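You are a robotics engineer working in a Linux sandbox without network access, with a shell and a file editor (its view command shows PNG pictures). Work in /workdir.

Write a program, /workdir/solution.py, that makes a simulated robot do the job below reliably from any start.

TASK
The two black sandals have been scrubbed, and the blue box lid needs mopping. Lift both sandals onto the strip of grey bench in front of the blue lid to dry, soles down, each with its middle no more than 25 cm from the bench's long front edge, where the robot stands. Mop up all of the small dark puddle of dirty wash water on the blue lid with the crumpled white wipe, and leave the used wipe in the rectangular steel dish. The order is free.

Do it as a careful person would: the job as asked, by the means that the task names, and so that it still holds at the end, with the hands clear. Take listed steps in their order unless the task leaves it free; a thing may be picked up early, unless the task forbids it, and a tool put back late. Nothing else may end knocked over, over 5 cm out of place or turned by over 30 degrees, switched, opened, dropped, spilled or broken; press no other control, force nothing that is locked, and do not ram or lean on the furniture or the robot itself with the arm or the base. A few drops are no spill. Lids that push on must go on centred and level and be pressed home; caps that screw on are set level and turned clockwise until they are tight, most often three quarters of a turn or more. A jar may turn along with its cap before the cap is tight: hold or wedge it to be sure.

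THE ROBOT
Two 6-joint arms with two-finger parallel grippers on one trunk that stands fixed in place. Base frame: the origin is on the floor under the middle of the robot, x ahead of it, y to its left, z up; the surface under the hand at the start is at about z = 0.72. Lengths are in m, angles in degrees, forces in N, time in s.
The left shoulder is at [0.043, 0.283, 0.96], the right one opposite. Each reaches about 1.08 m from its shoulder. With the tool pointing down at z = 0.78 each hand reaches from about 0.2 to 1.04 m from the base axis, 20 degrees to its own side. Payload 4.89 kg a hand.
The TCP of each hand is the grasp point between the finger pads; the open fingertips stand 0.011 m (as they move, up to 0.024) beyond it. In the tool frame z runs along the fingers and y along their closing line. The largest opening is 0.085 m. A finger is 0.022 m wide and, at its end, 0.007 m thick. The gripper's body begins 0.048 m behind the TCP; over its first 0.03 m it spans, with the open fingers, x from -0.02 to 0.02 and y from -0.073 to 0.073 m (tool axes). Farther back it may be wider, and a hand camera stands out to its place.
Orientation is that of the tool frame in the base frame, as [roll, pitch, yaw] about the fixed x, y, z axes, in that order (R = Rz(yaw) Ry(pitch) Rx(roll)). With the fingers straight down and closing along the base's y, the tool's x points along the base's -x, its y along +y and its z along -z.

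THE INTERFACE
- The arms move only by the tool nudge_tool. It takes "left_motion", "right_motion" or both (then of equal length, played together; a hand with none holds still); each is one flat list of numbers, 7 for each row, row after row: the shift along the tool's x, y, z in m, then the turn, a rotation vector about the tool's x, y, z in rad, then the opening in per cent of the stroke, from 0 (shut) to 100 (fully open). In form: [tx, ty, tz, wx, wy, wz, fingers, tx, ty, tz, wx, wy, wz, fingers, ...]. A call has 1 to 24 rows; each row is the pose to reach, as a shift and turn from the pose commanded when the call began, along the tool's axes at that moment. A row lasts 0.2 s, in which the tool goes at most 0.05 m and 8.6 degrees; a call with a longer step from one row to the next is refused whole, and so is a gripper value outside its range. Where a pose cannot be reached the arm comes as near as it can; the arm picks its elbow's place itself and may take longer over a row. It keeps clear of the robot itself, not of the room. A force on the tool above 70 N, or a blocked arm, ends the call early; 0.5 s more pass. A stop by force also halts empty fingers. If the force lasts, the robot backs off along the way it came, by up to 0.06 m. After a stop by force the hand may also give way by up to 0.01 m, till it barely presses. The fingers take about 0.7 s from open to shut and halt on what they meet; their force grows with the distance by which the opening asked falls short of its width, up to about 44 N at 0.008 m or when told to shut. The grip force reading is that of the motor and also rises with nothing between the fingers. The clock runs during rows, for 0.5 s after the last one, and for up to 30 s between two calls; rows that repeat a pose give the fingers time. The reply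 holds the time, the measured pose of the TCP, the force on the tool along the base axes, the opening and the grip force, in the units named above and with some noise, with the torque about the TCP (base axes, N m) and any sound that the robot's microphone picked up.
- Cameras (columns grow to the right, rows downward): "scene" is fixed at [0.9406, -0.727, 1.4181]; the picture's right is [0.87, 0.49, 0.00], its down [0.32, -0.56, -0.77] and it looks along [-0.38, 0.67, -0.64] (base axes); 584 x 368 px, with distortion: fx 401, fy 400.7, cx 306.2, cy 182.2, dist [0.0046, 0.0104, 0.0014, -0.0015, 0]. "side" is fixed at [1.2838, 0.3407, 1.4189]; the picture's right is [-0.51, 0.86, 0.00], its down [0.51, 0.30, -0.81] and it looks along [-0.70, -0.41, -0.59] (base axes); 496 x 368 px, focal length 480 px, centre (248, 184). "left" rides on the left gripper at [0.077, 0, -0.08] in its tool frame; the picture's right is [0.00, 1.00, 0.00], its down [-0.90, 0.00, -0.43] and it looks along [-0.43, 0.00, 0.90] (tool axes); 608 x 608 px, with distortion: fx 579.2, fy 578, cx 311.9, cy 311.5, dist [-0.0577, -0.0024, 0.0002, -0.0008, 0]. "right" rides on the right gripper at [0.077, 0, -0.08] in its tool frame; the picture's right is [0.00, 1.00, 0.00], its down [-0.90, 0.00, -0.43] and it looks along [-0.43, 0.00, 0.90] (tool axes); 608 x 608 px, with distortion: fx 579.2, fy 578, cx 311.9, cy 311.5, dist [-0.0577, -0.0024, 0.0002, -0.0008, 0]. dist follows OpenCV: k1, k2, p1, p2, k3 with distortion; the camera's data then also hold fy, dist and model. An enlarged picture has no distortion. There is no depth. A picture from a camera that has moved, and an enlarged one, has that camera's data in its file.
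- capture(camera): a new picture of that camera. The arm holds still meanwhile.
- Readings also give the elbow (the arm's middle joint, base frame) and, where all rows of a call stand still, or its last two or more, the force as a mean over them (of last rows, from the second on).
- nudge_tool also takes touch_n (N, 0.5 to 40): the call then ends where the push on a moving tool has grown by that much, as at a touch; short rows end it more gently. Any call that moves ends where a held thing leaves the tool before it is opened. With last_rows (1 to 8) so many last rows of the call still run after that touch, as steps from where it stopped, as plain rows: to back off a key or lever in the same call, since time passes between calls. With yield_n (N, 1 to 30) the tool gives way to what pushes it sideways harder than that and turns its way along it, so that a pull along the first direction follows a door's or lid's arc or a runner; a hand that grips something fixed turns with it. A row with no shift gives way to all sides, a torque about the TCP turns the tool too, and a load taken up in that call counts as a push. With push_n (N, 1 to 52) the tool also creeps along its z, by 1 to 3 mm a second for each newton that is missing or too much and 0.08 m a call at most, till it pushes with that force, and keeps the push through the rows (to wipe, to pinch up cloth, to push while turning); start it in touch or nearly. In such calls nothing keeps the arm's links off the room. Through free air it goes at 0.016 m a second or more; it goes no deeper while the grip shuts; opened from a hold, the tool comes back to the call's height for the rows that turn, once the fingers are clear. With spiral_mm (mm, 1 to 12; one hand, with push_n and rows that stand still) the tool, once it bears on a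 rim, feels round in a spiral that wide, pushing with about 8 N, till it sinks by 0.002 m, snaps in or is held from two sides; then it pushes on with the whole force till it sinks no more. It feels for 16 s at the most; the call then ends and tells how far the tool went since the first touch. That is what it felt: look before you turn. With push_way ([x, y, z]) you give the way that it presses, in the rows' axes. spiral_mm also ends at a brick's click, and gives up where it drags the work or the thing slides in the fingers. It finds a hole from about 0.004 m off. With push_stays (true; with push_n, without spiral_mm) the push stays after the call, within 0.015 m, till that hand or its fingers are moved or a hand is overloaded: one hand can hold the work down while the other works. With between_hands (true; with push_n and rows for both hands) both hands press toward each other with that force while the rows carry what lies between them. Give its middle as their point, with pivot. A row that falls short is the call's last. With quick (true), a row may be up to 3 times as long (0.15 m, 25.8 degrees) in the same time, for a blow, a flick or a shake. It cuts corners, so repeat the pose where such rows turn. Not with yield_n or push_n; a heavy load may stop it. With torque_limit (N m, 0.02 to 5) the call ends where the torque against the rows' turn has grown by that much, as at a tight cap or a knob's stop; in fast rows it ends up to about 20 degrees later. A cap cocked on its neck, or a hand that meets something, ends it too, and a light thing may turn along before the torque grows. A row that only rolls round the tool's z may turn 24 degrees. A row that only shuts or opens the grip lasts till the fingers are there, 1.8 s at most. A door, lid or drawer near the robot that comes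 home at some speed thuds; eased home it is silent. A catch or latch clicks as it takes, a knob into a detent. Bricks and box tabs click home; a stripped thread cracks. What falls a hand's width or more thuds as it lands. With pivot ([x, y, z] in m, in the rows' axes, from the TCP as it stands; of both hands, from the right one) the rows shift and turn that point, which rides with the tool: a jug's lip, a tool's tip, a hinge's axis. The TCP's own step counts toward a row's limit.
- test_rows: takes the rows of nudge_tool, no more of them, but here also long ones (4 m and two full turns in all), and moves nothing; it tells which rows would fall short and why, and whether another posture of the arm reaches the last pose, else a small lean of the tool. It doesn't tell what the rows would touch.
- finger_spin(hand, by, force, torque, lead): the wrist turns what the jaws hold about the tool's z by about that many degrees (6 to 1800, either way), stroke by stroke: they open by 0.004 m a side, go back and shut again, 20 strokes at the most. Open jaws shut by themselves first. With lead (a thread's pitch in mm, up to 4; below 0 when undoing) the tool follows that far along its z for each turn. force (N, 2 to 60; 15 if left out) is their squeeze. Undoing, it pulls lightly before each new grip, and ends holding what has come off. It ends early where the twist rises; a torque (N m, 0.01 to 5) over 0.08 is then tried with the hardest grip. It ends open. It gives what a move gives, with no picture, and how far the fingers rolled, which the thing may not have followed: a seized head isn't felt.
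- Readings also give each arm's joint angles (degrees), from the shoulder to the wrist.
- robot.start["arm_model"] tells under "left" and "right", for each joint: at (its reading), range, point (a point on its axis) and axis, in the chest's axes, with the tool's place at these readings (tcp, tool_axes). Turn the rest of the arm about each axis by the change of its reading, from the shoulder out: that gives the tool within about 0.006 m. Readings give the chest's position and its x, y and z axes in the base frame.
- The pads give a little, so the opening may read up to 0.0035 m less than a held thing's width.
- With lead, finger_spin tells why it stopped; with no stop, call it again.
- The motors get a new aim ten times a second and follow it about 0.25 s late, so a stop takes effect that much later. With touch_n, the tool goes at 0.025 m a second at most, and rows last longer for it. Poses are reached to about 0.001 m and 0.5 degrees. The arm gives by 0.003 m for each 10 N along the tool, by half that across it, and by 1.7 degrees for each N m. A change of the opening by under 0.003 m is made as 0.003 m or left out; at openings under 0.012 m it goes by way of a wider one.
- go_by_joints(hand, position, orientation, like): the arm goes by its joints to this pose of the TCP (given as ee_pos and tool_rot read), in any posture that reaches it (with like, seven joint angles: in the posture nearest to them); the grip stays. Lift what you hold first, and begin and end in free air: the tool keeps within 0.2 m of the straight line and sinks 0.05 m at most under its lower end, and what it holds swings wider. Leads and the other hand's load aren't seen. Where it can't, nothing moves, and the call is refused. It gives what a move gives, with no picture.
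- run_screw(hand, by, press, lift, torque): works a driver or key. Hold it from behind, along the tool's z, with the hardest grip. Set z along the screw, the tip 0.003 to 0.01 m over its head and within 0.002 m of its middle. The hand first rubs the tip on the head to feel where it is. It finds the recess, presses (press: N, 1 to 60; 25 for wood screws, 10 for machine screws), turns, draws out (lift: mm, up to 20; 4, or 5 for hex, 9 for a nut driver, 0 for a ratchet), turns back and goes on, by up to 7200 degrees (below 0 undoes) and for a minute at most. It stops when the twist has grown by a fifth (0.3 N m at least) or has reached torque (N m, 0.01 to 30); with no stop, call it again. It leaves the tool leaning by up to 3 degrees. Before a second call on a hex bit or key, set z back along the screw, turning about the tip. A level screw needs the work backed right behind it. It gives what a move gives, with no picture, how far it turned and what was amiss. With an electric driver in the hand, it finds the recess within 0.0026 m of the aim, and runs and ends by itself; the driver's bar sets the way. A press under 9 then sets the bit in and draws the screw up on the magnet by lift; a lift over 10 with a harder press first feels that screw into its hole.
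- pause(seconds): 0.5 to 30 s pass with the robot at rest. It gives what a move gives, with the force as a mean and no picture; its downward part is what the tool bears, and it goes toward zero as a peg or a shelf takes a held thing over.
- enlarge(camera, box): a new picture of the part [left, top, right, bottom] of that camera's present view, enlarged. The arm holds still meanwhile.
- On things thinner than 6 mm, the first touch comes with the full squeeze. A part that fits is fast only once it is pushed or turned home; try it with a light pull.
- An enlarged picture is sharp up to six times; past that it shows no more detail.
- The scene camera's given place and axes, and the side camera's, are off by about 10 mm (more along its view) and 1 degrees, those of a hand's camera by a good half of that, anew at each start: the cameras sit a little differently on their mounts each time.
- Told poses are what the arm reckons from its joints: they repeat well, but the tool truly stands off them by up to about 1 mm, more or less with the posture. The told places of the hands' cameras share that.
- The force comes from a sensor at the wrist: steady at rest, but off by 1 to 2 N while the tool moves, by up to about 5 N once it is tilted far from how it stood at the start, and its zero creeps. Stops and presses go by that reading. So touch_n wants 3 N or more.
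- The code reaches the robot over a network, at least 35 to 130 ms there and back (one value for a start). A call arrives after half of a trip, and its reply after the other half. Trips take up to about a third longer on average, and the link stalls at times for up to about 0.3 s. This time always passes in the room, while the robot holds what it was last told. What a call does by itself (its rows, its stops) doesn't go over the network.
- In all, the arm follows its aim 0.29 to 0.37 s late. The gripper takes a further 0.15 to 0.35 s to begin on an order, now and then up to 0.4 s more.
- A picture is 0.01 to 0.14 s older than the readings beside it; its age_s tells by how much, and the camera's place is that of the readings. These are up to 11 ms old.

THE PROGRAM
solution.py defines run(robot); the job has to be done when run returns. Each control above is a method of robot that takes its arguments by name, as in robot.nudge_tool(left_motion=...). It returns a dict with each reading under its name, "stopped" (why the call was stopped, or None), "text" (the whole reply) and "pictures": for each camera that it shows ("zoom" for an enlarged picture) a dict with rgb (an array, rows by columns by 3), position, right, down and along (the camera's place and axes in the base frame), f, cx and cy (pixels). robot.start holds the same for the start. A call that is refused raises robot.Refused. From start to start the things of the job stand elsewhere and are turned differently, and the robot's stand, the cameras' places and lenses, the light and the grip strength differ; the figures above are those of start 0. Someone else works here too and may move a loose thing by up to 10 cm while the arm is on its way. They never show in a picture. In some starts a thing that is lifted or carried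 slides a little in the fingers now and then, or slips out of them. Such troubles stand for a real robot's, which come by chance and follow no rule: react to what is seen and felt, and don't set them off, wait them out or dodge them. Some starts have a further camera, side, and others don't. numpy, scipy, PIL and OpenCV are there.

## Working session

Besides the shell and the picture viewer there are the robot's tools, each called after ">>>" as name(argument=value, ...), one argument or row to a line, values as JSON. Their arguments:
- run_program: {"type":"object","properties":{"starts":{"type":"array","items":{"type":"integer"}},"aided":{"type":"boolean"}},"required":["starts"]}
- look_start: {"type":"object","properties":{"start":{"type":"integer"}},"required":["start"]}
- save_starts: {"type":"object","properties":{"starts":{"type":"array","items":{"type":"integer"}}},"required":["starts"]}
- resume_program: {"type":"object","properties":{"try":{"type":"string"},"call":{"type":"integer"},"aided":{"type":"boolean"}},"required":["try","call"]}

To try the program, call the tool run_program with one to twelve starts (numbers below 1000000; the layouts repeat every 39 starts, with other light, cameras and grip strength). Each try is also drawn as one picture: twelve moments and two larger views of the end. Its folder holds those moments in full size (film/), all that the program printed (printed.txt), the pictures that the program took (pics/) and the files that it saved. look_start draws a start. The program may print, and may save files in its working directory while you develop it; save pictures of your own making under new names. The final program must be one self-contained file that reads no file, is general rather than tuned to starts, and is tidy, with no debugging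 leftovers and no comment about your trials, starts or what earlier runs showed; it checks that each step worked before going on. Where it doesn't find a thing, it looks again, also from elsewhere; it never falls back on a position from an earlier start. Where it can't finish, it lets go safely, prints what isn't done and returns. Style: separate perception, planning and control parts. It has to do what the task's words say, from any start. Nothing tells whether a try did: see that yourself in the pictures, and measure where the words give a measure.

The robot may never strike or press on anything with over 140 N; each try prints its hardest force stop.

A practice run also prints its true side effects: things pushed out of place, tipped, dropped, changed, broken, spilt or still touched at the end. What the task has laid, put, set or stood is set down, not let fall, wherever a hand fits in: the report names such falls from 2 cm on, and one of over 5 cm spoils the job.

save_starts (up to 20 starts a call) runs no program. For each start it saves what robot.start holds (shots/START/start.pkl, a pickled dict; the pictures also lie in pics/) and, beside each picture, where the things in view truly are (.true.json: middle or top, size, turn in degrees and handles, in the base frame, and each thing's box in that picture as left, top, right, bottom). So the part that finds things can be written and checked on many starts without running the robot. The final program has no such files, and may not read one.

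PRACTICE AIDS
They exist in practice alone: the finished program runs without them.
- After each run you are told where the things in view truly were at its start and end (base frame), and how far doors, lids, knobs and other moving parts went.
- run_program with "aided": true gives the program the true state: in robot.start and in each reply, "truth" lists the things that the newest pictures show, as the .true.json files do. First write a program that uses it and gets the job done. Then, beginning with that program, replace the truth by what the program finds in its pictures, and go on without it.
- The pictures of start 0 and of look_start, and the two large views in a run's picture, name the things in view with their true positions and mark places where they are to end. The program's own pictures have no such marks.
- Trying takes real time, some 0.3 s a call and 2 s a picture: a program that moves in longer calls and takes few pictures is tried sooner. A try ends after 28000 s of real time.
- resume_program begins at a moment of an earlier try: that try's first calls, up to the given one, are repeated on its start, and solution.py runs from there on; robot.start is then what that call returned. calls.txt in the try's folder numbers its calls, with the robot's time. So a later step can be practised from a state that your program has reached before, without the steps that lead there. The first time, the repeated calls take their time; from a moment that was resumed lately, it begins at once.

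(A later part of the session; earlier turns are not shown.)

>>> run_program(
  starts=[0,9,12,13],
  aided=true,
)

```text
start 0: the program ran to its end; ended at 69 s after 45 calls; force stops 0; side effects: black right sandal was let fall 2 cm into its place; picture: runs/005_start0/film.png
truly, at the start (base frame, m): black right sandal middle [0.716, 0.209, 0.76], turned 136.0 degrees; bench front top [0.378, 0.12, 0.72], turned -90.0 degrees; black left sandal middle [0.901, -0.095, 0.76], turned 173.0 degrees; white wipe middle [0.759, -0.385, 0.731], its own corners [[0.755, -0.305, 0.727], [0.687, -0.45, 0.722], [0.801, -0.483, 0.72], [0.78, -0.311, 0.725]], 61% lying open; steel dish for used swabs middle [0.364, -0.24, 0.729], turned 131.0 degrees; steel pump dish middle [0.93, 0.192, 0.815], slid to -0.0 (shut 0.0, open 0.006); steel pump collar middle [0.93, 0.192, 0.768], turned -81.0 degrees; pale blue toothbrush middle [0.72, 0.4, 0.727], turned 0.0 degrees; cotton swab middle [0.868, 0.339, 0.747], turned -74.0 degrees; cotton swab middle [0.867, 0.334, 0.741], turned -66.0 degrees; cotton swab middle [0.865, 0.345, 0.743], turned -99.0 degrees; cotton swab middle [0.87, 0.344, 0.743], turned -99.0 degrees; cotton swab middle [0.871, 0.336, 0.741], turned -66.0 degrees; cotton swab middle [0.871, 0.33, 0.735], turned -51.0 degrees; cotton swab middle [0.876, 0.347, 0.746], turned -99.0 degrees; cotton swab middle [0.875, 0.34, 0.741], turned -66.0 degrees
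truly, at the end (base frame, m): black right sandal middle [0.72, 0.198, 0.76], turned 137.0 degrees; bench front top [0.378, 0.12, 0.72], turned -90.0 degrees; black left sandal middle [0.901, -0.095, 0.76], turned 173.0 degrees; white wipe middle [0.759, -0.385, 0.731], its own corners [[0.755, -0.305, 0.727], [0.687, -0.45, 0.722], [0.801, -0.483, 0.72], [0.78, -0.311, 0.725]], 61% lying open; steel dish for used swabs middle [0.364, -0.24, 0.729], turned 131.0 degrees; steel pump dish middle [0.93, 0.192, 0.815], slid to -0.0 (shut 0.0, open 0.006); steel pump collar middle [0.93, 0.192, 0.768], turned -81.0 degrees; glass pump bottle middle [0.93, 0.192, 0.76], turned -81.0 degrees; cotton swab middle [0.867, 0.334, 0.74], turned -66.0 degrees; cotton swab middle [0.868, 0.339, 0.747], turned -74.0 degrees; cotton swab middle [0.871, 0.33, 0.735], turned -51.0 degrees; cotton swab middle [0.871, 0.336, 0.741], turned -66.0 degrees; cotton swab middle [0.865, 0.345, 0.743], turned -99.0 degrees; cotton swab middle [0.877, 0.325, 0.729], turned -26.0 degrees; cotton swab middle [0.875, 0.332, 0.734], turned -50.0 degrees; cotton swab middle [0.87, 0.344, 0.743], turned -99.0 degrees
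truly, parts that move: steel pump dish slides from 0 (shut) to 6 (open) mm: -0 at the start, -0 to -0 on the way, -0 at the end
.1 [0.7394, 0.1885, 0.7835] [179.6, 0.1, 135.9] F [0.7, 1.0, 6.4] T [0.15, -0.04, 0.02] w 0.0852 2.1 stop 
down -0.030 0.046 t 29.0 [0.7403, 0.1889, 0.7784] [179.9, -0.3, 135.9] F [2.5, 2.7, 8.6] T [0.17, -0.05, -0.02] w 0.0857 2.6 stop 
 shut t 31.8 [0.7401, 0.1886, 0.7799] [180.0, -0.4, 135.9] F [3.1, 4.0, 10.4] T [-0.02, 0.19, 0.06] w 0.0716 18.2 stop 
 lift t 33.7 [0.7386, 0.1886, 0.8235] [-179.7, 0.2, 136.3] F [0.0, 0.1, -1.7] T [-0.05, -0.05, -0.01] w 0.0712 15.8 stop 
 hold t 34.8 [0.7386, 0.1885, 0.8235] [-179.7, 0.2, 136.3] F [0.3, -0.1, -1.5] T [-0.01, 0.0, 0.0] w 0.0712 15.9 stop 
   truth [0.71, 0.204, 0.803] 136.0 1 [0.76, 0.845]
 hold t 41.4 [0.7386, 0.1885, 0.8235] [-179.7, 0.2, 136.3] F [0.2, 0.0, -1.5] T [-0.03, -0.02, 0.0] w 0.0712 15.8 stop 
   truth [0.71, 0.204, 0.802] 136.0 1 [0.759, 0.845]
 set t 43.1 [0.7396, 0.189, 0.7807] [-179.7, 0.1, 135.8] F [-0.1, -0.7, 0.0] T [0.07, -0.04, 0.02] w 0.0712 15.6 stop 
 off t 46.4 [0.7388, 0.1882, 0.8394] [179.8, -0.2, 135.9] F [0.4, 0.1, -0.3] T [-0.02, 0.05, -0.01] w 0.0852 0.1 stop 
   truth [0.714, 0.207, 0.76] 137.0 0 [0.72, 0.799]
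down -0.030 0.060 t 48.9 [0.7366, 0.1884, 0.7903] [179.9, -0.3, 136.9] F [0.2, -0.1, 0.2] T [0.01, 0.02, 0.01] w 0.0852 0.1 stop 
down -0.030 0.055 t 49.8 [0.7373, 0.1879, 0.7872] [179.9, 0.2, 137.4] F [0.1, 0.3, 0.6] T [0.03, 0.03, 0.01] w 0.0852 0.2 stop 
down -0.030 0.050 t 50.8 [0.7379, 0.1882, 0.7832] [179.8, 0.0, 137.0] F [0.1, 1.0, 5.5] T [0.14, 0.0, 0.0] w 0.0857 0.1 stop 
down -0.030 0.040 t 52.0 [0.7387, 0.189, 0.7747] [179.5, 0.1, 136.9] F [4.1, 2.3, 10.3] T [0.33, -0.15, -0.07] w 0.0857 0.7 stop 
 shut t 53.9 [0.7391, 0.1888, 0.7733] [180.0, -0.2, 136.9] F [3.9, 3.3, 8.5] T [0.05, 0.03, 0.01] w 0.076 15.2 stop 
 lift t 55.8 [0.7366, 0.1884, 0.8181] [-179.6, 0.0, 136.9] F [-0.1, 0.4, -1.7] T [-0.09, -0.06, 0.0] w 0.0751 10.9 stop 
 hold t 56.9 [0.7365, 0.1882, 0.8182] [-179.6, 0.0, 136.9] F [0.0, 0.3, -1.7] T [-0.08, -0.04, 0.0] w 0.0751 11.3 stop 
   truth [0.708, 0.203, 0.799] 136.0 14 [0.727, 0.871]
 hold t 63.5 [0.7365, 0.1882, 0.8182] [-179.6, 0.0, 136.9] F [-0.2, 0.1, -1.8] T [-0.05, -0.06, -0.01] w 0.0751 10.7 stop 
   truth [0.708, 0.203, 0.799] 136.0 15 [0.726, 0.871]
 set t 65.2 [0.74, 0.1883, 0.7739] [-180.0, 0.1, 136.9] F [0.5, 0.1, 0.8] T [-0.06, 0.12, 0.04] w 0.0751 11.5 stop 
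 off t 68.7 [0.7365, 0.1888, 0.8405] [180.0, 0.1, 136.9] F [0.2, 0.1, -0.3] T [0.0, 0.03, 0.0] w 0.0848 0.0 stop 
   truth [0.72, 0.198, 0.76] 137.0 0 [0.72, 0.799]

start 9: the program ran to its end; ended at 66 s after 45 calls; force stops 0; side effects: black right sandal was let fall 3 cm into its place; picture: runs/005_start9/film.png
truly, at the start (base frame, m): black right sandal middle [0.716, 0.209, 0.76], turned 136.0 degrees; bench front top [0.378, 0.12, 0.72], turned -90.0 degrees; black left sandal middle [0.96, -0.142, 0.76], turned -43.0 degrees; white wipe middle [0.759, -0.385, 0.731], its own corners [[0.755, -0.305, 0.727], [0.687, -0.45, 0.722], [0.801, -0.483, 0.72], [0.78, -0.311, 0.725]], 61% lying open; steel dish for used swabs middle [0.504, -0.277, 0.729], turned 48.0 degrees; pale blue toothbrush middle [0.72, 0.4, 0.727], turned 0.0 degrees
truly, at the end (base frame, m): black right sandal middle [0.738, 0.19, 0.76], turned 135.0 degrees; bench front top [0.378, 0.12, 0.72], turned -90.0 degrees; black left sandal middle [0.96, -0.142, 0.76], turned -43.0 degrees; white wipe middle [0.759, -0.385, 0.731], its own corners [[0.755, -0.305, 0.727], [0.687, -0.45, 0.722], [0.801, -0.483, 0.72], [0.78, -0.311, 0.725]], 61% lying open; steel dish for used swabs middle [0.504, -0.277, 0.729], turned 48.0 degrees; steel pump dish middle [0.93, 0.192, 0.815], slid to -0.0 (shut 0.0, open 0.006); steel pump collar middle [0.93, 0.192, 0.768], turned -81.0 degrees; glass pump bottle middle [0.93, 0.192, 0.76], turned -81.0 degrees; white bowl middle [0.918, 0.08, 0.75], turned -90.0 degrees; cotton swab middle [0.867, 0.334, 0.74], turned -66.0 degrees; cotton swab middle [0.868, 0.339, 0.747], turned -74.0 degrees; cotton swab middle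 [0.871, 0.336, 0.741], turned -66.0 degrees; cotton swab middle [0.865, 0.345, 0.743], turned -99.0 degrees; cotton swab middle [0.87, 0.344, 0.743], turned -99.0 degrees; cotton swab middle [0.884, 0.339, 0.746], turned -100.0 degrees; cotton swab middle [0.874, 0.342, 0.737], turned -112.0 degrees
truly, parts that move: steel pump dish slides from 0 (shut) to 6 (open) mm: -0 at the start, -0 to -0 on the way, -0 at the end
[180.0, 0.0, 135.9] F [-0.5, -0.6, 4.5] T [0.01, 0.01, -0.01] w 0.0853 0.2 stop 
down -0.045 0.035 t 27.9 [0.7515, 0.1768, 0.768] [179.9, -0.2, 135.9] F [-1.5, -0.8, 7.9] T [0.13, -0.1, 0.0] w 0.0856 0.6 stop 
 shut t 29.9 [0.7513, 0.1772, 0.766] [179.8, -0.2, 135.8] F [-0.7, -1.4, 6.6] T [0.06, 0.0, -0.05] w 0.0751 10.3 stop 
 lift t 31.7 [0.7512, 0.1773, 0.813] [-179.7, 0.0, 136.4] F [-0.6, -0.4, -2.3] T [-0.02, -0.11, 0.01] w 0.0745 7.5 stop 
 hold t 32.8 [0.7512, 0.1774, 0.8129] [-179.7, 0.0, 136.4] F [-0.3, -0.5, -2.1] T [0.01, -0.07, 0.0] w 0.0745 7.4 stop 
   truth [0.716, 0.208, 0.796] 137.0 18 [0.716, 0.875]
 hold t 39.4 [0.7512, 0.1774, 0.8129] [-179.7, 0.0, 136.4] F [-0.4, -0.4, -2.0] T [0.0, -0.09, 0.01] w 0.0745 8.3 stop 
   truth [0.716, 0.208, 0.796] 137.0 18 [0.716, 0.875]
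 set t 41.0 [0.7514, 0.1773, 0.7661] [179.8, 0.0, 135.9] F [-1.3, -0.4, 0.1] T [-0.02, -0.11, 0.05] w 0.0748 9.0 stop 
 off t 44.3 [0.7503, 0.1772, 0.8406] [179.8, 0.0, 135.9] F [-0.7, -0.6, -1.4] T [0.09, -0.09, -0.03] w 0.0853 0.1 stop 
   truth [0.727, 0.2, 0.76] 137.0 0 [0.72, 0.799]
down -0.045 0.060 t 46.6 [0.7611, 0.1708, 0.7905] [179.8, 0.0, 136.9] F [0.0, 0.1, 0.4] T [-0.02, 0.01, 0.01] w 0.0853 0.0 stop 
down -0.045 0.055 t 47.5 [0.7613, 0.1708, 0.7864] [179.8, 0.0, 136.9] F [-0.7, 0.3, 0.2] T [-0.04, -0.09, -0.01] w 0.0853 0.0 stop 
down -0.045 0.050 t 48.3 [0.7613, 0.1705, 0.7834] [-179.8, -0.1, 137.3] F [-0.6, 0.4, 4.4] T [0.02, 0.0, -0.04] w 0.0853 0.3 stop 
down -0.045 0.020 t 49.7 [0.7625, 0.1705, 0.7523] [-179.9, 0.2, 136.8] F [-0.1, -0.8, 8.2] T [0.0, -0.09, 0.0] w 0.0856 0.3 stop 
 shut t 51.8 [0.7621, 0.1702, 0.752] [179.9, 0.2, 136.7] F [1.2, -1.7, 7.3] T [0.08, -0.02, 0.09] w 0.0713 13.8 stop 
 lift t 53.6 [0.7617, 0.1706, 0.7983] [-180.0, -0.1, 137.3] F [-0.3, -0.5, -2.1] T [0.02, -0.08, 0.0] w 0.0705 11.6 stop 
 hold t 54.6 [0.7617, 0.1706, 0.7982] [-180.0, -0.1, 137.3] F [0.0, -0.3, -2.0] T [-0.02, -0.05, -0.01] w 0.0705 11.7 stop 
   truth [0.726, 0.202, 0.795] 137.0 17 [0.717, 0.872]
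 hold t 61.2 [0.7617, 0.1706, 0.7982] [-180.0, -0.2, 137.3] F [-0.3, -0.3, -1.6] T [0.02, -0.07, -0.01] w 0.0705 11.7 stop 
   truth [0.725, 0.202, 0.795] 137.0 17 [0.717, 0.872]
 set t 62.9 [0.7621, 0.1704, 0.7523] [180.0, 0.1, 137.2] F [-0.3, 0.1, -0.4] T [-0.01, -0.07, 0.01] w 0.0705 12.4 stop 
 off t 66.4 [0.7613, 0.1713, 0.8404] [179.9, 0.2, 137.3] F [-0.8, -0.1, -0.3] T [0.01, -0.11, -0.01] w 0.0853 0.0 stop 
   truth [0.738, 0.19, 0.76] 135.0 0 [0.72, 0.799]

start 12: the program ran to its end; ended at 66 s after 36 calls; force stops 0; side effects: none; picture: runs/005_start12/film.png
truly, at the start (base frame, m): black right sandal middle [0.716, 0.209, 0.76], turned 136.0 degrees; bench front top [0.378, 0.12, 0.72], turned -90.0 degrees; black left sandal middle [0.93, -0.248, 0.76], turned 114.0 degrees; white wipe middle [0.759, -0.385, 0.731], its own corners [[0.755, -0.305, 0.727], [0.687, -0.45, 0.722], [0.801, -0.483, 0.72], [0.78, -0.311, 0.725]], 61% lying open; steel dish for used swabs middle [0.567, -0.507, 0.729], turned 18.0 degrees; cream brush cup middle [0.61, -0.62, 0.768], turned -90.0 degrees; pale blue toothbrush middle [0.72, 0.4, 0.727], turned 0.0 degrees; yellow hand brush middle [0.44, 0.5, 0.732], turned -90.0 degrees
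truly, at the end (base frame, m): black right sandal middle [0.71, 0.214, 0.76], turned 135.0 degrees; bench front top [0.378, 0.12, 0.72], turned -90.0 degrees; black left sandal middle [0.93, -0.248, 0.76], turned 114.0 degrees; white wipe middle [0.759, -0.385, 0.731], its own corners [[0.755, -0.305, 0.727], [0.687, -0.45, 0.722], [0.801, -0.483, 0.72], [0.78, -0.311, 0.725]], 61% lying open; steel dish for used swabs middle [0.567, -0.507, 0.729], turned 18.0 degrees; steel pump dish middle [0.93, 0.192, 0.815], slid to -0.0 (shut 0.0, open 0.006); steel pump collar middle [0.93, 0.192, 0.768], turned -81.0 degrees; glass pump bottle middle [0.93, 0.192, 0.76], turned -81.0 degrees; white bowl middle [0.918, 0.08, 0.75], turned -90.0 degrees; cotton swab middle [0.867, 0.334, 0.74], turned -66.0 degrees; cotton swab middle [0.868, 0.339, 0.747], turned -74.0 degrees; cotton swab middle [0.871, 0.33, 0.735], turned -51.0 degrees; cotton swab middle [0.871, 0.336, 0.741], turned -66.0 degrees; cotton swab middle [0.877, 0.325, 0.729], turned -26.0 degrees; cotton swab middle [0.875, 0.332, 0.734], turned -50.0 degrees; cotton swab middle [0.865, 0.345, 0.743], turned -99.0 degrees
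truly, parts that move: steel pump dish slides from 0 (shut) to 6 (open) mm: -0 at the start, -0 to -0 on the way, -0 at the end
d t 17.8 [0.756, 0.173, 0.7922] [-179.8, 0.1, 136.1] F [-0.6, -0.2, -2.3] T [-0.04, -0.16, 0.02] w 0.0576 37.3 stop 
   truth [0.714, 0.21, 0.806] 136.0 1 [0.765, 0.846]
 set t 19.6 [0.7569, 0.1737, 0.7467] [-179.8, 0.0, 136.1] F [-0.6, -0.3, -1.1] T [-0.02, -0.16, 0.02] w 0.0576 36.7 stop 
 off t 23.2 [0.7559, 0.1733, 0.8401] [179.7, 0.0, 135.6] F [-0.2, -0.7, -0.1] T [0.11, 0.0, 0.0] w 0.085 0.1 stop 
   truth [0.715, 0.209, 0.76] 136.0 0 [0.72, 0.799]
down -0.054 t 26.6 [0.7557, 0.1729, 0.7436] [-179.9, 0.1, 136.1] F [-1.6, -0.5, 5.7] T [0.1, 0.1, 0.1] w 0.0853 2.1 stop 
 shut t 29.3 [0.7553, 0.1726, 0.7449] [-179.4, -0.1, 136.2] F [-2.7, -2.6, 6.7] T [-0.15, 0.36, 0.11] w 0.0698 10.4 stop 
 lift t 31.2 [0.7554, 0.1729, 0.7921] [179.8, -0.1, 136.2] F [0.0, -0.2, -1.6] T [0.01, -0.01, 0.02] w 0.0695 6.9 stop 
 hold t 32.3 [0.7555, 0.1728, 0.7922] [179.8, -0.1, 136.2] F [0.0, -0.4, -1.5] T [0.05, 0.0, 0.03] w 0.0695 7.0 stop 
   truth [0.713, 0.217, 0.793] 137.0 16 [0.717, 0.869]
 hold t 39.0 [0.7555, 0.1728, 0.7922] [179.8, -0.1, 136.2] F [0.0, -0.5, -1.6] T [0.07, 0.01, 0.03] w 0.0695 6.9 stop 
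   truth [0.713, 0.217, 0.793] 137.0 16 [0.717, 0.869]
 set t 40.8 [0.7551, 0.1729, 0.7461] [179.8, 0.0, 135.7] F [-0.3, -0.5, 0.8] T [0.21, 0.24, 0.01] w 0.0695 8.0 stop 
 off t 44.4 [0.7553, 0.1729, 0.8401] [179.8, 0.0, 135.7] F [-0.5, -0.8, -1.0] T [0.13, -0.09, 0.02] w 0.0853 0.0 stop 
   truth [0.714, 0.211, 0.76] 135.0 0 [0.72, 0.799]
down -0.054 t 48.5 [0.754, 0.1744, 0.7412] [179.7, -25.2, 135.0] F [0.7, -0.6, 0.8] T [0.29, -0.02, -0.07] w 0.0853 0.2 stop 
 shut t 50.1 [0.7539, 0.1737, 0.7423] [179.8, -25.3, 134.9] F [0.8, -1.9, -1.0] T [0.21, 0.01, -0.07] w 0.0616 41.1 stop : the held thing left the tool; th
 lift t 52.0 [0.7537, 0.1737, 0.7927] [180.0, -25.0, 134.8] F [0.4, -1.4, -2.9] T [0.19, 0.04, -0.07] w 0.058 36.3 stop 
 hold t 53.1 [0.7538, 0.1737, 0.7922] [180.0, -25.0, 134.8] F [0.4, -1.5, -2.8] T [0.19, 0.05, -0.07] w 0.058 36.5 stop 
   truth [0.71, 0.215, 0.809] 135.0 0 [0.768, 0.849]
 hold t 59.8 [0.7538, 0.1737, 0.7923] [180.0, -25.0, 134.8] F [0.1, -1.5, -2.9] T [0.2, 0.01, -0.08] w 0.058 36.1 stop 
   truth [0.71, 0.215, 0.809] 135.0 0 [0.768, 0.849]
 set t 61.8 [0.7541, 0.1739, 0.7427] [-180.0, -25.1, 135.4] F [-0.7, -1.7, -0.9] T [0.28, 0.01, 0.0] w 0.058 36.8 stop 
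 off t 65.3 [0.7531, 0.1744, 0.8401] [179.9, -25.0, 134.9] F [-0.3, -1.3, -1.3] T [0.23, 0.05, -0.07] w 0.0853 0.0 stop 
   truth [0.71, 0.214, 0.76] 135.0 0 [0.72, 0.799]

start 13: the program ran to its end; ended at 47 s after 28 calls; force stops 1, the hardest at 70 N; side effects: none; picture: runs/005_start13/film.png
truly, at the start (base frame, m): black right sandal middle [0.716, 0.209, 0.76], turned 136.0 degrees; bench front top [0.378, 0.12, 0.72], turned -90.0 degrees; black left sandal middle [0.841, -0.081, 0.76], turned -155.0 degrees; white wipe middle [0.759, -0.385, 0.731], its own corners [[0.755, -0.305, 0.727], [0.687, -0.45, 0.722], [0.801, -0.483, 0.72], [0.78, -0.311, 0.725]], 61% lying open; steel dish for used swabs middle [0.552, -0.455, 0.729], turned 12.0 degrees; pale blue toothbrush middle [0.72, 0.4, 0.727], turned 0.0 degrees
truly, at the end (base frame, m): black right sandal middle [0.687, 0.187, 0.76], turned 145.0 degrees; bench front top [0.378, 0.12, 0.72], turned -90.0 degrees; black left sandal middle [0.841, -0.081, 0.76], turned -155.0 degrees; white wipe middle [0.759, -0.385, 0.731], its own corners [[0.755, -0.305, 0.727], [0.687, -0.45, 0.722], [0.801, -0.483, 0.72], [0.78, -0.311, 0.725]], 61% lying open; steel dish for used swabs middle [0.552, -0.455, 0.729], turned 12.0 degrees; steel pump dish middle [0.93, 0.192, 0.815], slid to -0.0 (shut 0.0, open 0.006); steel pump collar middle [0.93, 0.192, 0.768], turned -81.0 degrees; glass pump bottle middle [0.93, 0.192, 0.76], turned -81.0 degrees; white bowl middle [0.918, 0.08, 0.75], turned -90.0 degrees; cotton swab middle [0.868, 0.339, 0.747], turned -74.0 degrees; cotton swab middle [0.865, 0.345, 0.743], turned -99.0 degrees; clear swab tub middle [0.885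, 0.342, 0.755], turned -90.0 degrees; cotton swab middle [0.887, 0.346, 0.749], turned -68.0 degrees; cotton swab middle [0.896, 0.348, 0.749], turned -69.0 degrees; pale blue toothbrush middle [0.72, 0.4, 0.727], turned 0.0 degrees
truly, parts that move: steel pump dish slides from 0 (shut) to 6 (open) mm: -0 at the start, -0 to -0 on the way, -0 at the end
down -0.040 t 6.4 [0.777, 0.2041, 0.7935] [-178.9, -39.7, 136.5] F [0.4, 2.4, 1.5] T [-0.29, 0.06, 0.1] w 0.0531 0.4 stop : the force on the tool passed its
 shut t 8.7 [0.7775, 0.2031, 0.7937] [-179.0, -39.8, 136.5] F [0.8, 2.1, 1.2] T [-0.25, 0.05, 0.12] w 0.0 30.8 stop 
 lift t 10.7 [0.777, 0.2027, 0.8439] [179.7, -39.8, 136.3] F [0.7, 2.5, 0.9] T [-0.32, 0.05, 0.14] w 0.0 30.4 stop 
 hold t 11.8 [0.777, 0.2028, 0.8437] [179.7, -39.8, 136.3] F [0.5, 2.3, 1.0] T [-0.31, 0.02, 0.12] w 0.0 30.9 stop 
   truth [0.705, 0.209, 0.76] 132.0 0 [0.72, 0.799]
 hold t 18.5 [0.777, 0.2028, 0.8437] [179.7, -39.8, 136.3] F [0.8, 2.1, 0.9] T [-0.28, 0.06, 0.12] w 0.0 30.8 stop 
   truth [0.705, 0.209, 0.76] 132.0 0 [0.72, 0.799]
 set t 20.6 [0.7776, 0.2034, 0.7951] [-179.5, -39.9, 135.4] F [3.5, 0.4, 6.8] T [-0.19, 0.13, 0.13] w 0.0 30.3 stop 
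 off t 23.9 [0.7877, 0.1938, 0.8047] [179.8, -39.9, 135.8] F [0.4, 2.5, 0.6] T [-0.3, 0.04, 0.1] w 0.0381 0.0 stop 
   truth [0.692, 0.2, 0.76] 128.0 0 [0.72, 0.799]
down -0.038 t 28.1 [0.7482, 0.1953, 0.7703] [-179.7, -45.1, 127.9] F [1.1, 2.0, 0.9] T [-0.26, 0.1, 0.15] w 0.0381 0.0 stop 
 shut t 30.6 [0.7483, 0.1953, 0.7701] [-179.9, -45.0, 128.0] F [0.7, 2.6, 1.4] T [-0.35, -0.07, 0.15] w 0.008 5.9 stop 
 lift t 32.6 [0.7486, 0.1948, 0.8202] [180.0, -45.3, 128.1] F [1.1, 2.0, -0.1] T [-0.29, -0.03, 0.11] w 0.0077 5.4 stop 
 hold t 33.7 [0.7486, 0.1948, 0.8202] [180.0, -45.3, 128.1] F [1.4, 2.2, -0.5] T [-0.29, 0.02, 0.15] w 0.0077 5.1 stop 
   truth [0.69, 0.187, 0.817] 141.0 10 [0.759, 0.874]
 hold t 40.4 [0.7486, 0.1948, 0.8202] [180.0, -45.3, 128.1] F [1.0, 1.7, -0.2] T [-0.26, -0.03, 0.09] w 0.0077 5.6 stop 
   truth [0.69, 0.187, 0.816] 141.0 10 [0.759, 0.874]
 set t 42.5 [0.7487, 0.195, 0.7717] [179.7, -45.2, 128.3] F [3.2, 0.3, 3.9] T [-0.04, 0.21, 0.12] w 0.008 6.2 stop 
 off t 46.6 [0.7696, 0.1662, 0.8074] [-179.8, -44.3, 127.7] F [0.9, 1.7, 1.6] T [-0.28, 0.05, 0.11] w 0.0381 0.0 stop 
   truth [0.687, 0.187, 0.76] 145.0 0 [0.72, 0.799]
```

```bash
cd /workdir; for d in $(ls -d runs/* | tail -4); do echo $d; cat $d/printed.txt; done
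```

```text
runs/005_start0
down -0.030 0.060 t 3.5 [0.7395, 0.1901, 0.7905] [-179.9, 0.0, 136.4] F [0.5, -0.2, 0.5] T [0.03, 0.08, 0.01] w 0.0852 0.1 stop 
down -0.030 0.055 t 4.4 [0.7394, 0.1902, 0.787] [-179.9, 0.0, 135.9] F [-0.2, 0.0, -0.1] T [-0.01, -0.03, 0.0] w 0.0852 0.1 stop 
down -0.030 0.050 t 5.4 [0.7393, 0.1894, 0.7836] [179.0, 0.1, 136.0] F [0.0, 1.3, 7.0] T [0.25, -0.06, 0.04] w 0.0857 0.0 stop 
down -0.030 0.046 t 6.3 [0.7402, 0.19, 0.7791] [179.9, 0.2, 135.9] F [2.5, 2.7, 9.6] T [0.3, -0.17, -0.04] w 0.0857 0.1 stop 
 shut t 8.9 [0.7404, 0.19, 0.779] [-179.6, -0.2, 135.9] F [1.6, 2.7, 9.3] T [0.3, -0.13, 0.03] w 0.0775 10.4 stop 
 lift t 10.8 [0.7382, 0.1891, 0.824] [-179.5, 0.4, 135.9] F [0.1, 0.0, -1.4] T [-0.03, -0.02, 0.01] w 0.0768 7.7 stop 
 hold t 11.9 [0.7382, 0.1891, 0.824] [-179.5, 0.4, 135.9] F [-0.2, 0.0, -1.5] T [-0.03, -0.06, 0.01] w 0.0768 7.4 stop 
   truth [0.713, 0.203, 0.797] 135.0 18 [0.716, 0.877]
 hold t 18.5 [0.7382, 0.1891, 0.824] [-179.5, 0.4, 135.9] F [-0.1, 0.2, -1.6] T [-0.05, -0.05, 0.03] w 0.0768 7.8 stop 
   truth [0.713, 0.203, 0.797] 135.0 18 [0.716, 0.878]
 set t 20.2 [0.7413, 0.1905, 0.7802] [-179.9, 0.0, 135.9] F [1.0, 0.4, 4.2] T [-0.07, 0.07, 0.0] w 0.0768 8.9 stop 
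 off t 23.7 [0.7393, 0.1892, 0.8396] [179.8, -0.4, 135.9] F [-0.1, 0.4, -0.1] T [-0.04, -0.01, -0.01] w 0.0848 0.1 stop 
   truth [0.716, 0.208, 0.76] 136.0 0 [0.72, 0.799]
down -0.030 0.060 t 26.2 [0.7387, 0.1892, 0.7912] [-180.0, 0.1, 135.9] F [0.2, 0.3, 0.5] T [-0.05, 0.03, 0.01] w 0.0848 0.0 stop 
down -0.030 0.055 t 27.1 [0.7395, 0.1887, 0.7865] [179.9, 0.1, 136.0] F [0.2, 0.9, 1.0] T [-0.04, -0.03, 0.02] w 0.0852 0.1 stop 
down -0.030 0.050 t 28.1 [0.7394, 0.1885, 0.7835] [179.6, 0.1, 135.9] F [0.7, 1.0, 6.4] T [0.15, -0.04, 0.02] w 0.0852 2.1 stop 
down -0.030 0.046 t 29.0 [0.7403, 0.1889, 0.7784] [179.9, -0.3, 135.9] F [2.5, 2.7, 8.6] T [0.17, -0.05, -0.02] w 0.0857 2.6 stop 
 shut t 31.8 [0.7401, 0.1886, 0.7799] [180.0, -0.4, 135.9] F [3.1, 4.0, 10.4] T [-0.02, 0.19, 0.06] w 0.0716 18.2 stop 
 lift t 33.7 [0.7386, 0.1886, 0.8235] [-179.7, 0.2, 136.3] F [0.0, 0.1, -1.7] T [-0.05, -0.05, -0.01] w 0.0712 15.8 stop 
 hold t 34.8 [0.7386, 0.1885, 0.8235] [-179.7, 0.2, 136.3] F [0.3, -0.1, -1.5] T [-0.01, 0.0, 0.0] w 0.0712 15.9 stop 
   truth [0.71, 0.204, 0.803] 136.0 1 [0.76, 0.845]
 hold t 41.4 [0.7386, 0.1885, 0.8235] [-179.7, 0.2, 136.3] F [0.2, 0.0, -1.5] T [-0.03, -0.02, 0.0] w 0.0712 15.8 stop 
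   truth [0.71, 0.204, 0.802] 136.0 1 [0.759, 0.845]
 set t 43.1 [0.7396, 0.189, 0.7807] [-179.7, 0.1, 135.8] F [-0.1, -0.7, 0.0] T [0.07, -0.04, 0.02] w 0.0712 15.6 stop 
 off t 46.4 [0.7388, 0.1882, 0.8394] [179.8, -0.2, 135.9] F [0.4, 0.1, -0.3] T [-0.02, 0.05, -0.01] w 0.0852 0.1 stop 
   truth [0.714, 0.207, 0.76] 137.0 0 [0.72, 0.799]
down -0.030 0.060 t 48.9 [0.7366, 0.1884, 0.7903] [179.9, -0.3, 136.9] F [0.2, -0.1, 0.2] T [0.01, 0.02, 0.01] w 0.0852 0.1 stop 
down -0.030 0.055 t 49.8 [0.7373, 0.1879, 0.7872] [179.9, 0.2, 137.4] F [0.1, 0.3, 0.6] T [0.03, 0.03, 0.01] w 0.0852 0.2 stop 
down -0.030 0.050 t 50.8 [0.7379, 0.1882, 0.7832] [179.8, 0.0, 137.0] F [0.1, 1.0, 5.5] T [0.14, 0.0, 0.0] w 0.0857 0.1 stop 
down -0.030 0.040 t 52.0 [0.7387, 0.189, 0.7747] [179.5, 0.1, 136.9] F [4.1, 2.3, 10.3] T [0.33, -0.15, -0.07] w 0.0857 0.7 stop 
 shut t 53.9 [0.7391, 0.1888, 0.7733] [180.0, -0.2, 136.9] F [3.9, 3.3, 8.5] T [0.05, 0.03, 0.01] w 0.076 15.2 stop 
 lift t 55.8 [0.7366, 0.1884, 0.8181] [-179.6, 0.0, 136.9] F [-0.1, 0.4, -1.7] T [-0.09, -0.06, 0.0] w 0.0751 10.9 stop 
 hold t 56.9 [0.7365, 0.1882, 0.8182] [-179.6, 0.0, 136.9] F [0.0, 0.3, -1.7] T [-0.08, -0.04, 0.0] w 0.0751 11.3 stop 
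   truth [0.708, 0.203, 0.799] 136.0 14 [0.727, 0.871]
 hold t 63.5 [0.7365, 0.1882, 0.8182] [-179.6, 0.0, 136.9] F [-0.2, 0.1, -1.8] T [-0.05, -0.06, -0.01] w 0.0751 10.7 stop 
   truth [0.708, 0.203, 0.799] 136.0 15 [0.726, 0.871]
 set t 65.2 [0.74, 0.1883, 0.7739] [-180.0, 0.1, 136.9] F [0.5, 0.1, 0.8] T [-0.06, 0.12, 0.04] w 0.0751 11.5 stop 
 off t 68.7 [0.7365, 0.1888, 0.8405] [180.0, 0.1, 136.9] F [0.2, 0.1, -0.3] T [0.0, 0.03, 0.0] w 0.0848 0.0 stop 
   truth [0.72, 0.198, 0.76] 137.0 0 [0.72, 0.799]
runs/005_start12
down -0.054 t 4.8 [0.7566, 0.1726, 0.7435] [179.9, 0.1, 135.9] F [1.6, -0.4, 1.7] T [0.06, 0.13, 0.07] w 0.0853 0.0 stop 
 shut t 8.1 [0.7564, 0.1731, 0.7462] [179.6, 0.0, 136.1] F [-0.9, -0.3, 11.0] T [0.36, 0.12, 0.0] w 0.058 38.6 stop 
 lift t 10.0 [0.7558, 0.173, 0.7921] [-179.7, 0.1, 136.1] F [-0.4, -0.3, -2.1] T [-0.01, -0.14, 0.02] w 0.0576 36.6 stop 
 hold t 11.1 [0.756, 0.173, 0.7922] [-179.8, 0.1, 136.1] F [-0.6, -0.2, -2.3] T [-0.01, -0.16, 0.01] w 0.0576 36.7 stop 
   truth [0.714, 0.21, 0.806] 136.0 1 [0.765, 0.846]
 hold t 17.8 [0.756, 0.173, 0.7922] [-179.8, 0.1, 136.1] F [-0.6, -0.2, -2.3] T [-0.04, -0.16, 0.02] w 0.0576 37.3 stop 
   truth [0.714, 0.21, 0.806] 136.0 1 [0.765, 0.846]
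 set t 19.6 [0.7569, 0.1737, 0.7467] [-179.8, 0.0, 136.1] F [-0.6, -0.3, -1.1] T [-0.02, -0.16, 0.02] w 0.0576 36.7 stop 
 off t 23.2 [0.7559, 0.1733, 0.8401] [179.7, 0.0, 135.6] F [-0.2, -0.7, -0.1] T [0.11, 0.0, 0.0] w 0.085 0.1 stop 
   truth [0.715, 0.209, 0.76] 136.0 0 [0.72, 0.799]
down -0.054 t 26.6 [0.7557, 0.1729, 0.7436] [-179.9, 0.1, 136.1] F [-1.6, -0.5, 5.7] T [0.1, 0.1, 0.1] w 0.0853 2.1 stop 
 shut t 29.3 [0.7553, 0.1726, 0.7449] [-179.4, -0.1, 136.2] F [-2.7, -2.6, 6.7] T [-0.15, 0.36, 0.11] w 0.0698 10.4 stop 
 lift t 31.2 [0.7554, 0.1729, 0.7921] [179.8, -0.1, 136.2] F [0.0, -0.2, -1.6] T [0.01, -0.01, 0.02] w 0.0695 6.9 stop 
 hold t 32.3 [0.7555, 0.1728, 0.7922] [179.8, -0.1, 136.2] F [0.0, -0.4, -1.5] T [0.05, 0.0, 0.03] w 0.0695 7.0 stop 
   truth [0.713, 0.217, 0.793] 137.0 16 [0.717, 0.869]
 hold t 39.0 [0.7555, 0.1728, 0.7922] [179.8, -0.1, 136.2] F [0.0, -0.5, -1.6] T [0.07, 0.01, 0.03] w 0.0695 6.9 stop 
   truth [0.713, 0.217, 0.793] 137.0 16 [0.717, 0.869]
 set t 40.8 [0.7551, 0.1729, 0.7461] [179.8, 0.0, 135.7] F [-0.3, -0.5, 0.8] T [0.21, 0.24, 0.01] w 0.0695 8.0 stop 
 off t 44.4 [0.7553, 0.1729, 0.8401] [179.8, 0.0, 135.7] F [-0.5, -0.8, -1.0] T [0.13, -0.09, 0.02] w 0.0853 0.0 stop 
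   truth [0.714, 0.211, 0.76] 135.0 0 [0.72, 0.799]
down -0.054 t 48.5 [0.754, 0.1744, 0.7412] [179.7, -25.2, 135.0] F [0.7, -0.6, 0.8] T [0.29, -0.02, -0.07] w 0.0853 0.2 stop 
 shut t 50.1 [0.7539, 0.1737, 0.7423] [179.8, -25.3, 134.9] F [0.8, -1.9, -1.0] T [0.21, 0.01, -0.07] w 0.0616 41.1 stop : the held thing left the tool; th
 lift t 52.0 [0.7537, 0.1737, 0.7927] [180.0, -25.0, 134.8] F [0.4, -1.4, -2.9] T [0.19, 0.04, -0.07] w 0.058 36.3 stop 
 hold t 53.1 [0.7538, 0.1737, 0.7922] [180.0, -25.0, 134.8] F [0.4, -1.5, -2.8] T [0.19, 0.05, -0.07] w 0.058 36.5 stop 
   truth [0.71, 0.215, 0.809] 135.0 0 [0.768, 0.849]
 hold t 59.8 [0.7538, 0.1737, 0.7923] [180.0, -25.0, 134.8] F [0.1, -1.5, -2.9] T [0.2, 0.01, -0.08] w 0.058 36.1 stop 
   truth [0.71, 0.215, 0.809] 135.0 0 [0.768, 0.849]
 set t 61.8 [0.7541, 0.1739, 0.7427] [-180.0, -25.1, 135.4] F [-0.7, -1.7, -0.9] T [0.28, 0.01, 0.0] w 0.058 36.8 stop 
 off t 65.3 [0.7531, 0.1744, 0.8401] [179.9, -25.0, 134.9] F [-0.3, -1.3, -1.3] T [0.23, 0.05, -0.07] w 0.0853 0.0 stop 
   truth [0.71, 0.214, 0.76] 135.0 0 [0.72, 0.799]
runs/005_start13
down -0.040 t 6.4 [0.777, 0.2041, 0.7935] [-178.9, -39.7, 136.5] F [0.4, 2.4, 1.5] T [-0.29, 0.06, 0.1] w 0.0531 0.4 stop : the force on the tool passed its
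 shut t 8.7 [0.7775, 0.2031, 0.7937] [-179.0, -39.8, 136.5] F [0.8, 2.1, 1.2] T [-0.25, 0.05, 0.12] w 0.0 30.8 stop 
 lift t 10.7 [0.777, 0.2027, 0.8439] [179.7, -39.8, 136.3] F [0.7, 2.5, 0.9] T [-0.32, 0.05, 0.14] w 0.0 30.4 stop 
 hold t 11.8 [0.777, 0.2028, 0.8437] [179.7, -39.8, 136.3] F [0.5, 2.3, 1.0] T [-0.31, 0.02, 0.12] w 0.0 30.9 stop 
   truth [0.705, 0.209, 0.76] 132.0 0 [0.72, 0.799]
 hold t 18.5 [0.777, 0.2028, 0.8437] [179.7, -39.8, 136.3] F [0.8, 2.1, 0.9] T [-0.28, 0.06, 0.12] w 0.0 30.8 stop 
   truth [0.705, 0.209, 0.76] 132.0 0 [0.72, 0.799]
 set t 20.6 [0.7776, 0.2034, 0.7951] [-179.5, -39.9, 135.4] F [3.5, 0.4, 6.8] T [-0.19, 0.13, 0.13] w 0.0 30.3 stop 
 off t 23.9 [0.7877, 0.1938, 0.8047] [179.8, -39.9, 135.8] F [0.4, 2.5, 0.6] T [-0.3, 0.04, 0.1] w 0.0381 0.0 stop 
   truth [0.692, 0.2, 0.76] 128.0 0 [0.72, 0.799]
down -0.038 t 28.1 [0.7482, 0.1953, 0.7703] [-179.7, -45.1, 127.9] F [1.1, 2.0, 0.9] T [-0.26, 0.1, 0.15] w 0.0381 0.0 stop 
 shut t 30.6 [0.7483, 0.1953, 0.7701] [-179.9, -45.0, 128.0] F [0.7, 2.6, 1.4] T [-0.35, -0.07, 0.15] w 0.008 5.9 stop 
 lift t 32.6 [0.7486, 0.1948, 0.8202] [180.0, -45.3, 128.1] F [1.1, 2.0, -0.1] T [-0.29, -0.03, 0.11] w 0.0077 5.4 stop 
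 hold t 33.7 [0.7486, 0.1948, 0.8202] [180.0, -45.3, 128.1] F [1.4, 2.2, -0.5] T [-0.29, 0.02, 0.15] w 0.0077 5.1 stop 
   truth [0.69, 0.187, 0.817] 141.0 10 [0.759, 0.874]
 hold t 40.4 [0.7486, 0.1948, 0.8202] [180.0, -45.3, 128.1] F [1.0, 1.7, -0.2] T [-0.26, -0.03, 0.09] w 0.0077 5.6 stop 
   truth [0.69, 0.187, 0.816] 141.0 10 [0.759, 0.874]
 set t 42.5 [0.7487, 0.195, 0.7717] [179.7, -45.2, 128.3] F [3.2, 0.3, 3.9] T [-0.04, 0.21, 0.12] w 0.008 6.2 stop 
 off t 46.6 [0.7696, 0.1662, 0.8074] [-179.8, -44.3, 127.7] F [0.9, 1.7, 1.6] T [-0.28, 0.05, 0.11] w 0.0381 0.0 stop 
   truth [0.687, 0.187, 0.76] 145.0 0 [0.72, 0.799]
runs/005_start9
down -0.038 0.060 t 3.7 [0.745, 0.183, 0.7916] [179.9, 0.4, 135.8] F [-0.1, 0.0, 0.0] T [-0.01, -0.02, 0.01] w 0.0853 0.0 stop 
down -0.038 0.055 t 4.5 [0.7446, 0.1847, 0.7862] [-179.6, -0.2, 135.8] F [-0.3, -1.1, 0.1] T [0.13, -0.06, 0.01] w 0.0853 0.0 stop 
down -0.038 0.050 t 5.4 [0.7451, 0.184, 0.7836] [179.9, -0.2, 136.3] F [-1.4, -0.2, 5.3] T [0.1, -0.06, -0.02] w 0.0856 0.8 stop 
down -0.038 0.040 t 6.4 [0.745, 0.1832, 0.7719] [179.6, 0.3, 135.8] F [-1.2, -1.9, 7.1] T [-0.06, 0.09, 0.03] w 0.0856 0.8 stop 
 shut t 8.4 [0.7446, 0.1829, 0.7716] [179.9, 0.2, 135.8] F [0.0, -2.2, 5.6] T [-0.04, 0.06, 0.03] w 0.0751 10.9 stop 
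 lift t 10.3 [0.7448, 0.1843, 0.8179] [179.9, 0.2, 135.9] F [-0.5, -0.7, -2.3] T [0.05, -0.12, 0.0] w 0.0748 7.8 stop 
 hold t 11.3 [0.7447, 0.1843, 0.8178] [179.9, 0.2, 135.8] F [0.1, -0.9, -1.9] T [0.1, -0.04, 0.0] w 0.0748 8.4 stop 
   truth [0.718, 0.211, 0.797] 136.0 18 [0.717, 0.877]
 hold t 17.9 [0.7447, 0.1843, 0.8177] [179.9, 0.2, 135.8] F [-0.3, -0.9, -1.8] T [0.08, -0.07, -0.01] w 0.0748 7.5 stop 
   truth [0.718, 0.211, 0.797] 136.0 18 [0.717, 0.876]
 set t 19.6 [0.7442, 0.1824, 0.7719] [179.9, 0.0, 136.4] F [-0.5, -0.6, -1.1] T [0.02, -0.02, 0.04] w 0.0748 8.4 stop 
 off t 22.8 [0.7446, 0.1843, 0.8394] [-179.6, 0.0, 135.9] F [-0.1, -0.6, -0.9] T [0.08, -0.02, 0.0] w 0.0853 0.1 stop 
   truth [0.717, 0.207, 0.76] 136.0 0 [0.72, 0.799]
down -0.045 0.060 t 25.2 [0.7509, 0.177, 0.791] [-180.0, 0.0, 136.4] F [-0.9, -0.6, 0.0] T [0.07, -0.13, 0.0] w 0.0853 0.0 stop 
down -0.045 0.055 t 26.0 [0.7507, 0.1769, 0.7859] [180.0, 0.0, 135.9] F [-0.8, -0.5, 0.0] T [0.06, -0.12, 0.0] w 0.0853 0.0 stop 
down -0.045 0.050 t 26.8 [0.7505, 0.1773, 0.784] [180.0, 0.0, 135.9] F [-0.5, -0.6, 4.5] T [0.01, 0.01, -0.01] w 0.0853 0.2 stop 
down -0.045 0.035 t 27.9 [0.7515, 0.1768, 0.768] [179.9, -0.2, 135.9] F [-1.5, -0.8, 7.9] T [0.13, -0.1, 0.0] w 0.0856 0.6 stop 
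 shut t 29.9 [0.7513, 0.1772, 0.766] [179.8, -0.2, 135.8] F [-0.7, -1.4, 6.6] T [0.06, 0.0, -0.05] w 0.0751 10.3 stop 
 lift t 31.7 [0.7512, 0.1773, 0.813] [-179.7, 0.0, 136.4] F [-0.6, -0.4, -2.3] T [-0.02, -0.11, 0.01] w 0.0745 7.5 stop 
 hold t 32.8 [0.7512, 0.1774, 0.8129] [-179.7, 0.0, 136.4] F [-0.3, -0.5, -2.1] T [0.01, -0.07, 0.0] w 0.0745 7.4 stop 
   truth [0.716, 0.208, 0.796] 137.0 18 [0.716, 0.875]
 hold t 39.4 [0.7512, 0.1774, 0.8129] [-179.7, 0.0, 136.4] F [-0.4, -0.4, -2.0] T [0.0, -0.09, 0.01] w 0.0745 8.3 stop 
   truth [0.716, 0.208, 0.796] 137.0 18 [0.716, 0.875]
 set t 41.0 [0.7514, 0.1773, 0.7661] [179.8, 0.0, 135.9] F [-1.3, -0.4, 0.1] T [-0.02, -0.11, 0.05] w 0.0748 9.0 stop 
 off t 44.3 [0.7503, 0.1772, 0.8406] [179.8, 0.0, 135.9] F [-0.7, -0.6, -1.4] T [0.09, -0.09, -0.03] w 0.0853 0.1 stop 
   truth [0.727, 0.2, 0.76] 137.0 0 [0.72, 0.799]
down -0.045 0.060 t 46.6 [0.7611, 0.1708, 0.7905] [179.8, 0.0, 136.9] F [0.0, 0.1, 0.4] T [-0.02, 0.01, 0.01] w 0.0853 0.0 stop 
down -0.045 0.055 t 47.5 [0.7613, 0.1708, 0.7864] [179.8, 0.0, 136.9] F [-0.7, 0.3, 0.2] T [-0.04, -0.09, -0.01] w 0.0853 0.0 stop 
down -0.045 0.050 t 48.3 [0.7613, 0.1705, 0.7834] [-179.8, -0.1, 137.3] F [-0.6, 0.4, 4.4] T [0.02, 0.0, -0.04] w 0.0853 0.3 stop 
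down -0.045 0.020 t 49.7 [0.7625, 0.1705, 0.7523] [-179.9, 0.2, 136.8] F [-0.1, -0.8, 8.2] T [0.0, -0.09, 0.0] w 0.0856 0.3 stop 
 shut t 51.8 [0.7621, 0.1702, 0.752] [179.9, 0.2, 136.7] F [1.2, -1.7, 7.3] T [0.08, -0.02, 0.09] w 0.0713 13.8 stop 
 lift t 53.6 [0.7617, 0.1706, 0.7983] [-180.0, -0.1, 137.3] F [-0.3, -0.5, -2.1] T [0.02, -0.08, 0.0] w 0.0705 11.6 stop 
 hold t 54.6 [0.7617, 0.1706, 0.7982] [-180.0, -0.1, 137.3] F [0.0, -0.3, -2.0] T [-0.02, -0.05, -0.01] w 0.0705 11.7 stop 
   truth [0.726, 0.202, 0.795] 137.0 17 [0.717, 0.872]
 hold t 61.2 [0.7617, 0.1706, 0.7982] [-180.0, -0.2, 137.3] F [-0.3, -0.3, -1.6] T [0.02, -0.07, -0.01] w 0.0705 11.7 stop 
   truth [0.725, 0.202, 0.795] 137.0 17 [0.717, 0.872]
 set t 62.9 [0.7621, 0.1704, 0.7523] [180.0, 0.1, 137.2] F [-0.3, 0.1, -0.4] T [-0.01, -0.07, 0.01] w 0.0705 12.4 stop 
 off t 66.4 [0.7613, 0.1713, 0.8404] [179.9, 0.2, 137.3] F [-0.8, -0.1, -0.3] T [0.01, -0.11, -0.01] w 0.0853 0.0 stop 
   truth [0.738, 0.19, 0.76] 135.0 0 [0.72, 0.799]
```

```bash
cd /workdir; cat > dev/reach.py <<'E'
import numpy as np,pickle,json,glob,sys
from scipy.spatial.transform import Rotation as Rot
s=pickle.load(open('shots/0/start.pkl','rb'))
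def elbow(hand,p,R):
    # distance shoulder->wrist1 in the arm plane
    sg=1 if hand=='left' else -1
    W=p-0.242*R[:,2];b=np.array([0.06,0.42*sg,0.96]);d=W-b;r=np.hypot(*d[:2])
    a=np.arctan2(d[1],d[0])+sg*np.arcsin(0.127/r);f=np.array([np.cos(a),np.sin(a),0]);n=np.array([-f[1],f[0],0])
    ax=np.cross(R[:,2],n);ax/=np.linalg.norm(ax)
    J=d-0.1*ax;D=np.hypot(J@f,J[2]);c=(D*D-.425**2-.392**2)/(2*.425*.392)
    return np.degrees(np.arccos(np.clip(c,-1,1)))
def things(i):
    T={}
    for f in glob.glob(f'shots/{i}/pics/*.true.json'):
        for t in json.load(open(f))['things']: T[t['name']]=t
    return T
if __name__=='__main__':
  print(elbow('left',np.array(s['left_ee_pos']),np.diag([-1.,1,-1])),elbow('right',np.array(s['right_ee_pos']),np.diag([-1.,1,-1])))
  for i in range(26):
    t=things(i)['black left sandal'];Y=Rot.from_euler('z',t['yaw'],degrees=True).as_matrix();c=np.array([*t['centre'][:2],.72])
    tip=c+Y@[-0.035,0,0.044];out=[]
    for mode in('pitch','any'):
        best=None
        for h in('left','right'):
            for pitch in range(-60,61,2):
                for roll in ([0] if mode=='pitch' else range(-30,31,2)):
                    R=Y@Rot.from_euler('x',roll,degrees=True).as_matrix()@Rot.from_euler('y',-pitch,degrees=True).as_matrix()@np.diag([1.,-1,-1])
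                    cost=np.hypot(pitch,2*roll)
                    if best and cost>=best[0]:continue
                    if elbow(h,tip-0.011*R[:,2],R)>15 and elbow(h,tip-0.011*R[:,2]+[0,0,.05],R)>10:best=(round(cost),h,pitch,roll)
        out.append(best)
    print(i,t['centre'][:2],t['yaw'],out)
E
python3 dev/reach.py
```

```text
84.27158162296551 101.42133309661571
0 [0.901, -0.095] 173.0 [(6, 'right', -6, 0), (6, 'right', -4, -2)]
1 [0.878, -0.019] -141.0 [(8, 'right', -8, 0), (8, 'right', -8, 0)]
2 [0.948, 0.029] -162.0 [(28, 'left', -28, 0), (25, 'left', -24, 4)]
3 [0.98, -0.052] 128.0 [None, (39, 'right', -14, -18)]
4 [0.893, -0.045] -166.0 [(8, 'right', -8, 0), (8, 'right', -8, 0)]
5 [0.906, 0.017] -25.0 [(0, 'left', 0, 0), (0, 'left', 0, 0)]
6 [0.89, -0.044] 163.0 [(8, 'right', -8, 0), (7, 'right', -6, -2)]
7 [0.837, -0.037] 26.0 [(0, 'left', 0, 0), (0, 'left', 0, 0)]
8 [0.813, -0.058] -6.0 [(0, 'left', 0, 0), (0, 'left', 0, 0)]
9 [0.96, -0.142] -43.0 [(6, 'right', 6, 0), (4, 'right', 2, 2)]
10 [0.945, 0.027] -175.0 [(24, 'left', -24, 0), (23, 'left', -22, 4)]
11 [0.895, -0.065] 175.0 [(6, 'right', -6, 0), (6, 'right', -6, 0)]
12 [0.93, -0.248] 114.0 [(0, 'right', 0, 0), (0, 'right', 0, 0)]
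13 [0.841, -0.081] -155.0 [(0, 'right', 0, 0), (0, 'right', 0, 0)]
14 [0.899, -0.058] 172.0 [(8, 'right', -8, 0), (7, 'right', -6, -2)]
15 [0.873, -0.029] 146.0 [(2, 'right', -2, 0), (2, 'right', -2, 0)]
16 [0.907, 0.009] 168.0 [(16, 'left', -16, 0), (15, 'left', -14, 2)]
17 [0.913, -0.038] 119.0 [(24, 'left', -24, 0), (12, 'right', -2, -6)]
18 [0.896, -0.014] 141.0 [(16, 'left', -16, 0), (11, 'right', -8, -4)]
19 [0.906, -0.045] 166.0 [(12, 'right', -12, 0), (11, 'right', -10, -2)]
20 [0.911, -0.026] -4.0 [(0, 'right', 0, 0), (0, 'right', 0, 0)]
21 [0.809, -0.068] -93.0 [(0, 'left', 0, 0), (0, 'left', 0, 0)]
22 [0.925, -0.042] -170.0 [(16, 'right', -16, 0), (16, 'right', -16, -2)]
23 [0.944, -0.002] -9.0 [(8, 'left', 8, 0), (8, 'left', 8, 0)]
24 [0.885, -0.075] -170.0 [(4, 'right', -4, 0), (4, 'right', -4, 0)]
25 [0.948, -0.074] 90.0 [(20, 'right', 20, 0), (10, 'right', 6, -4)]
```

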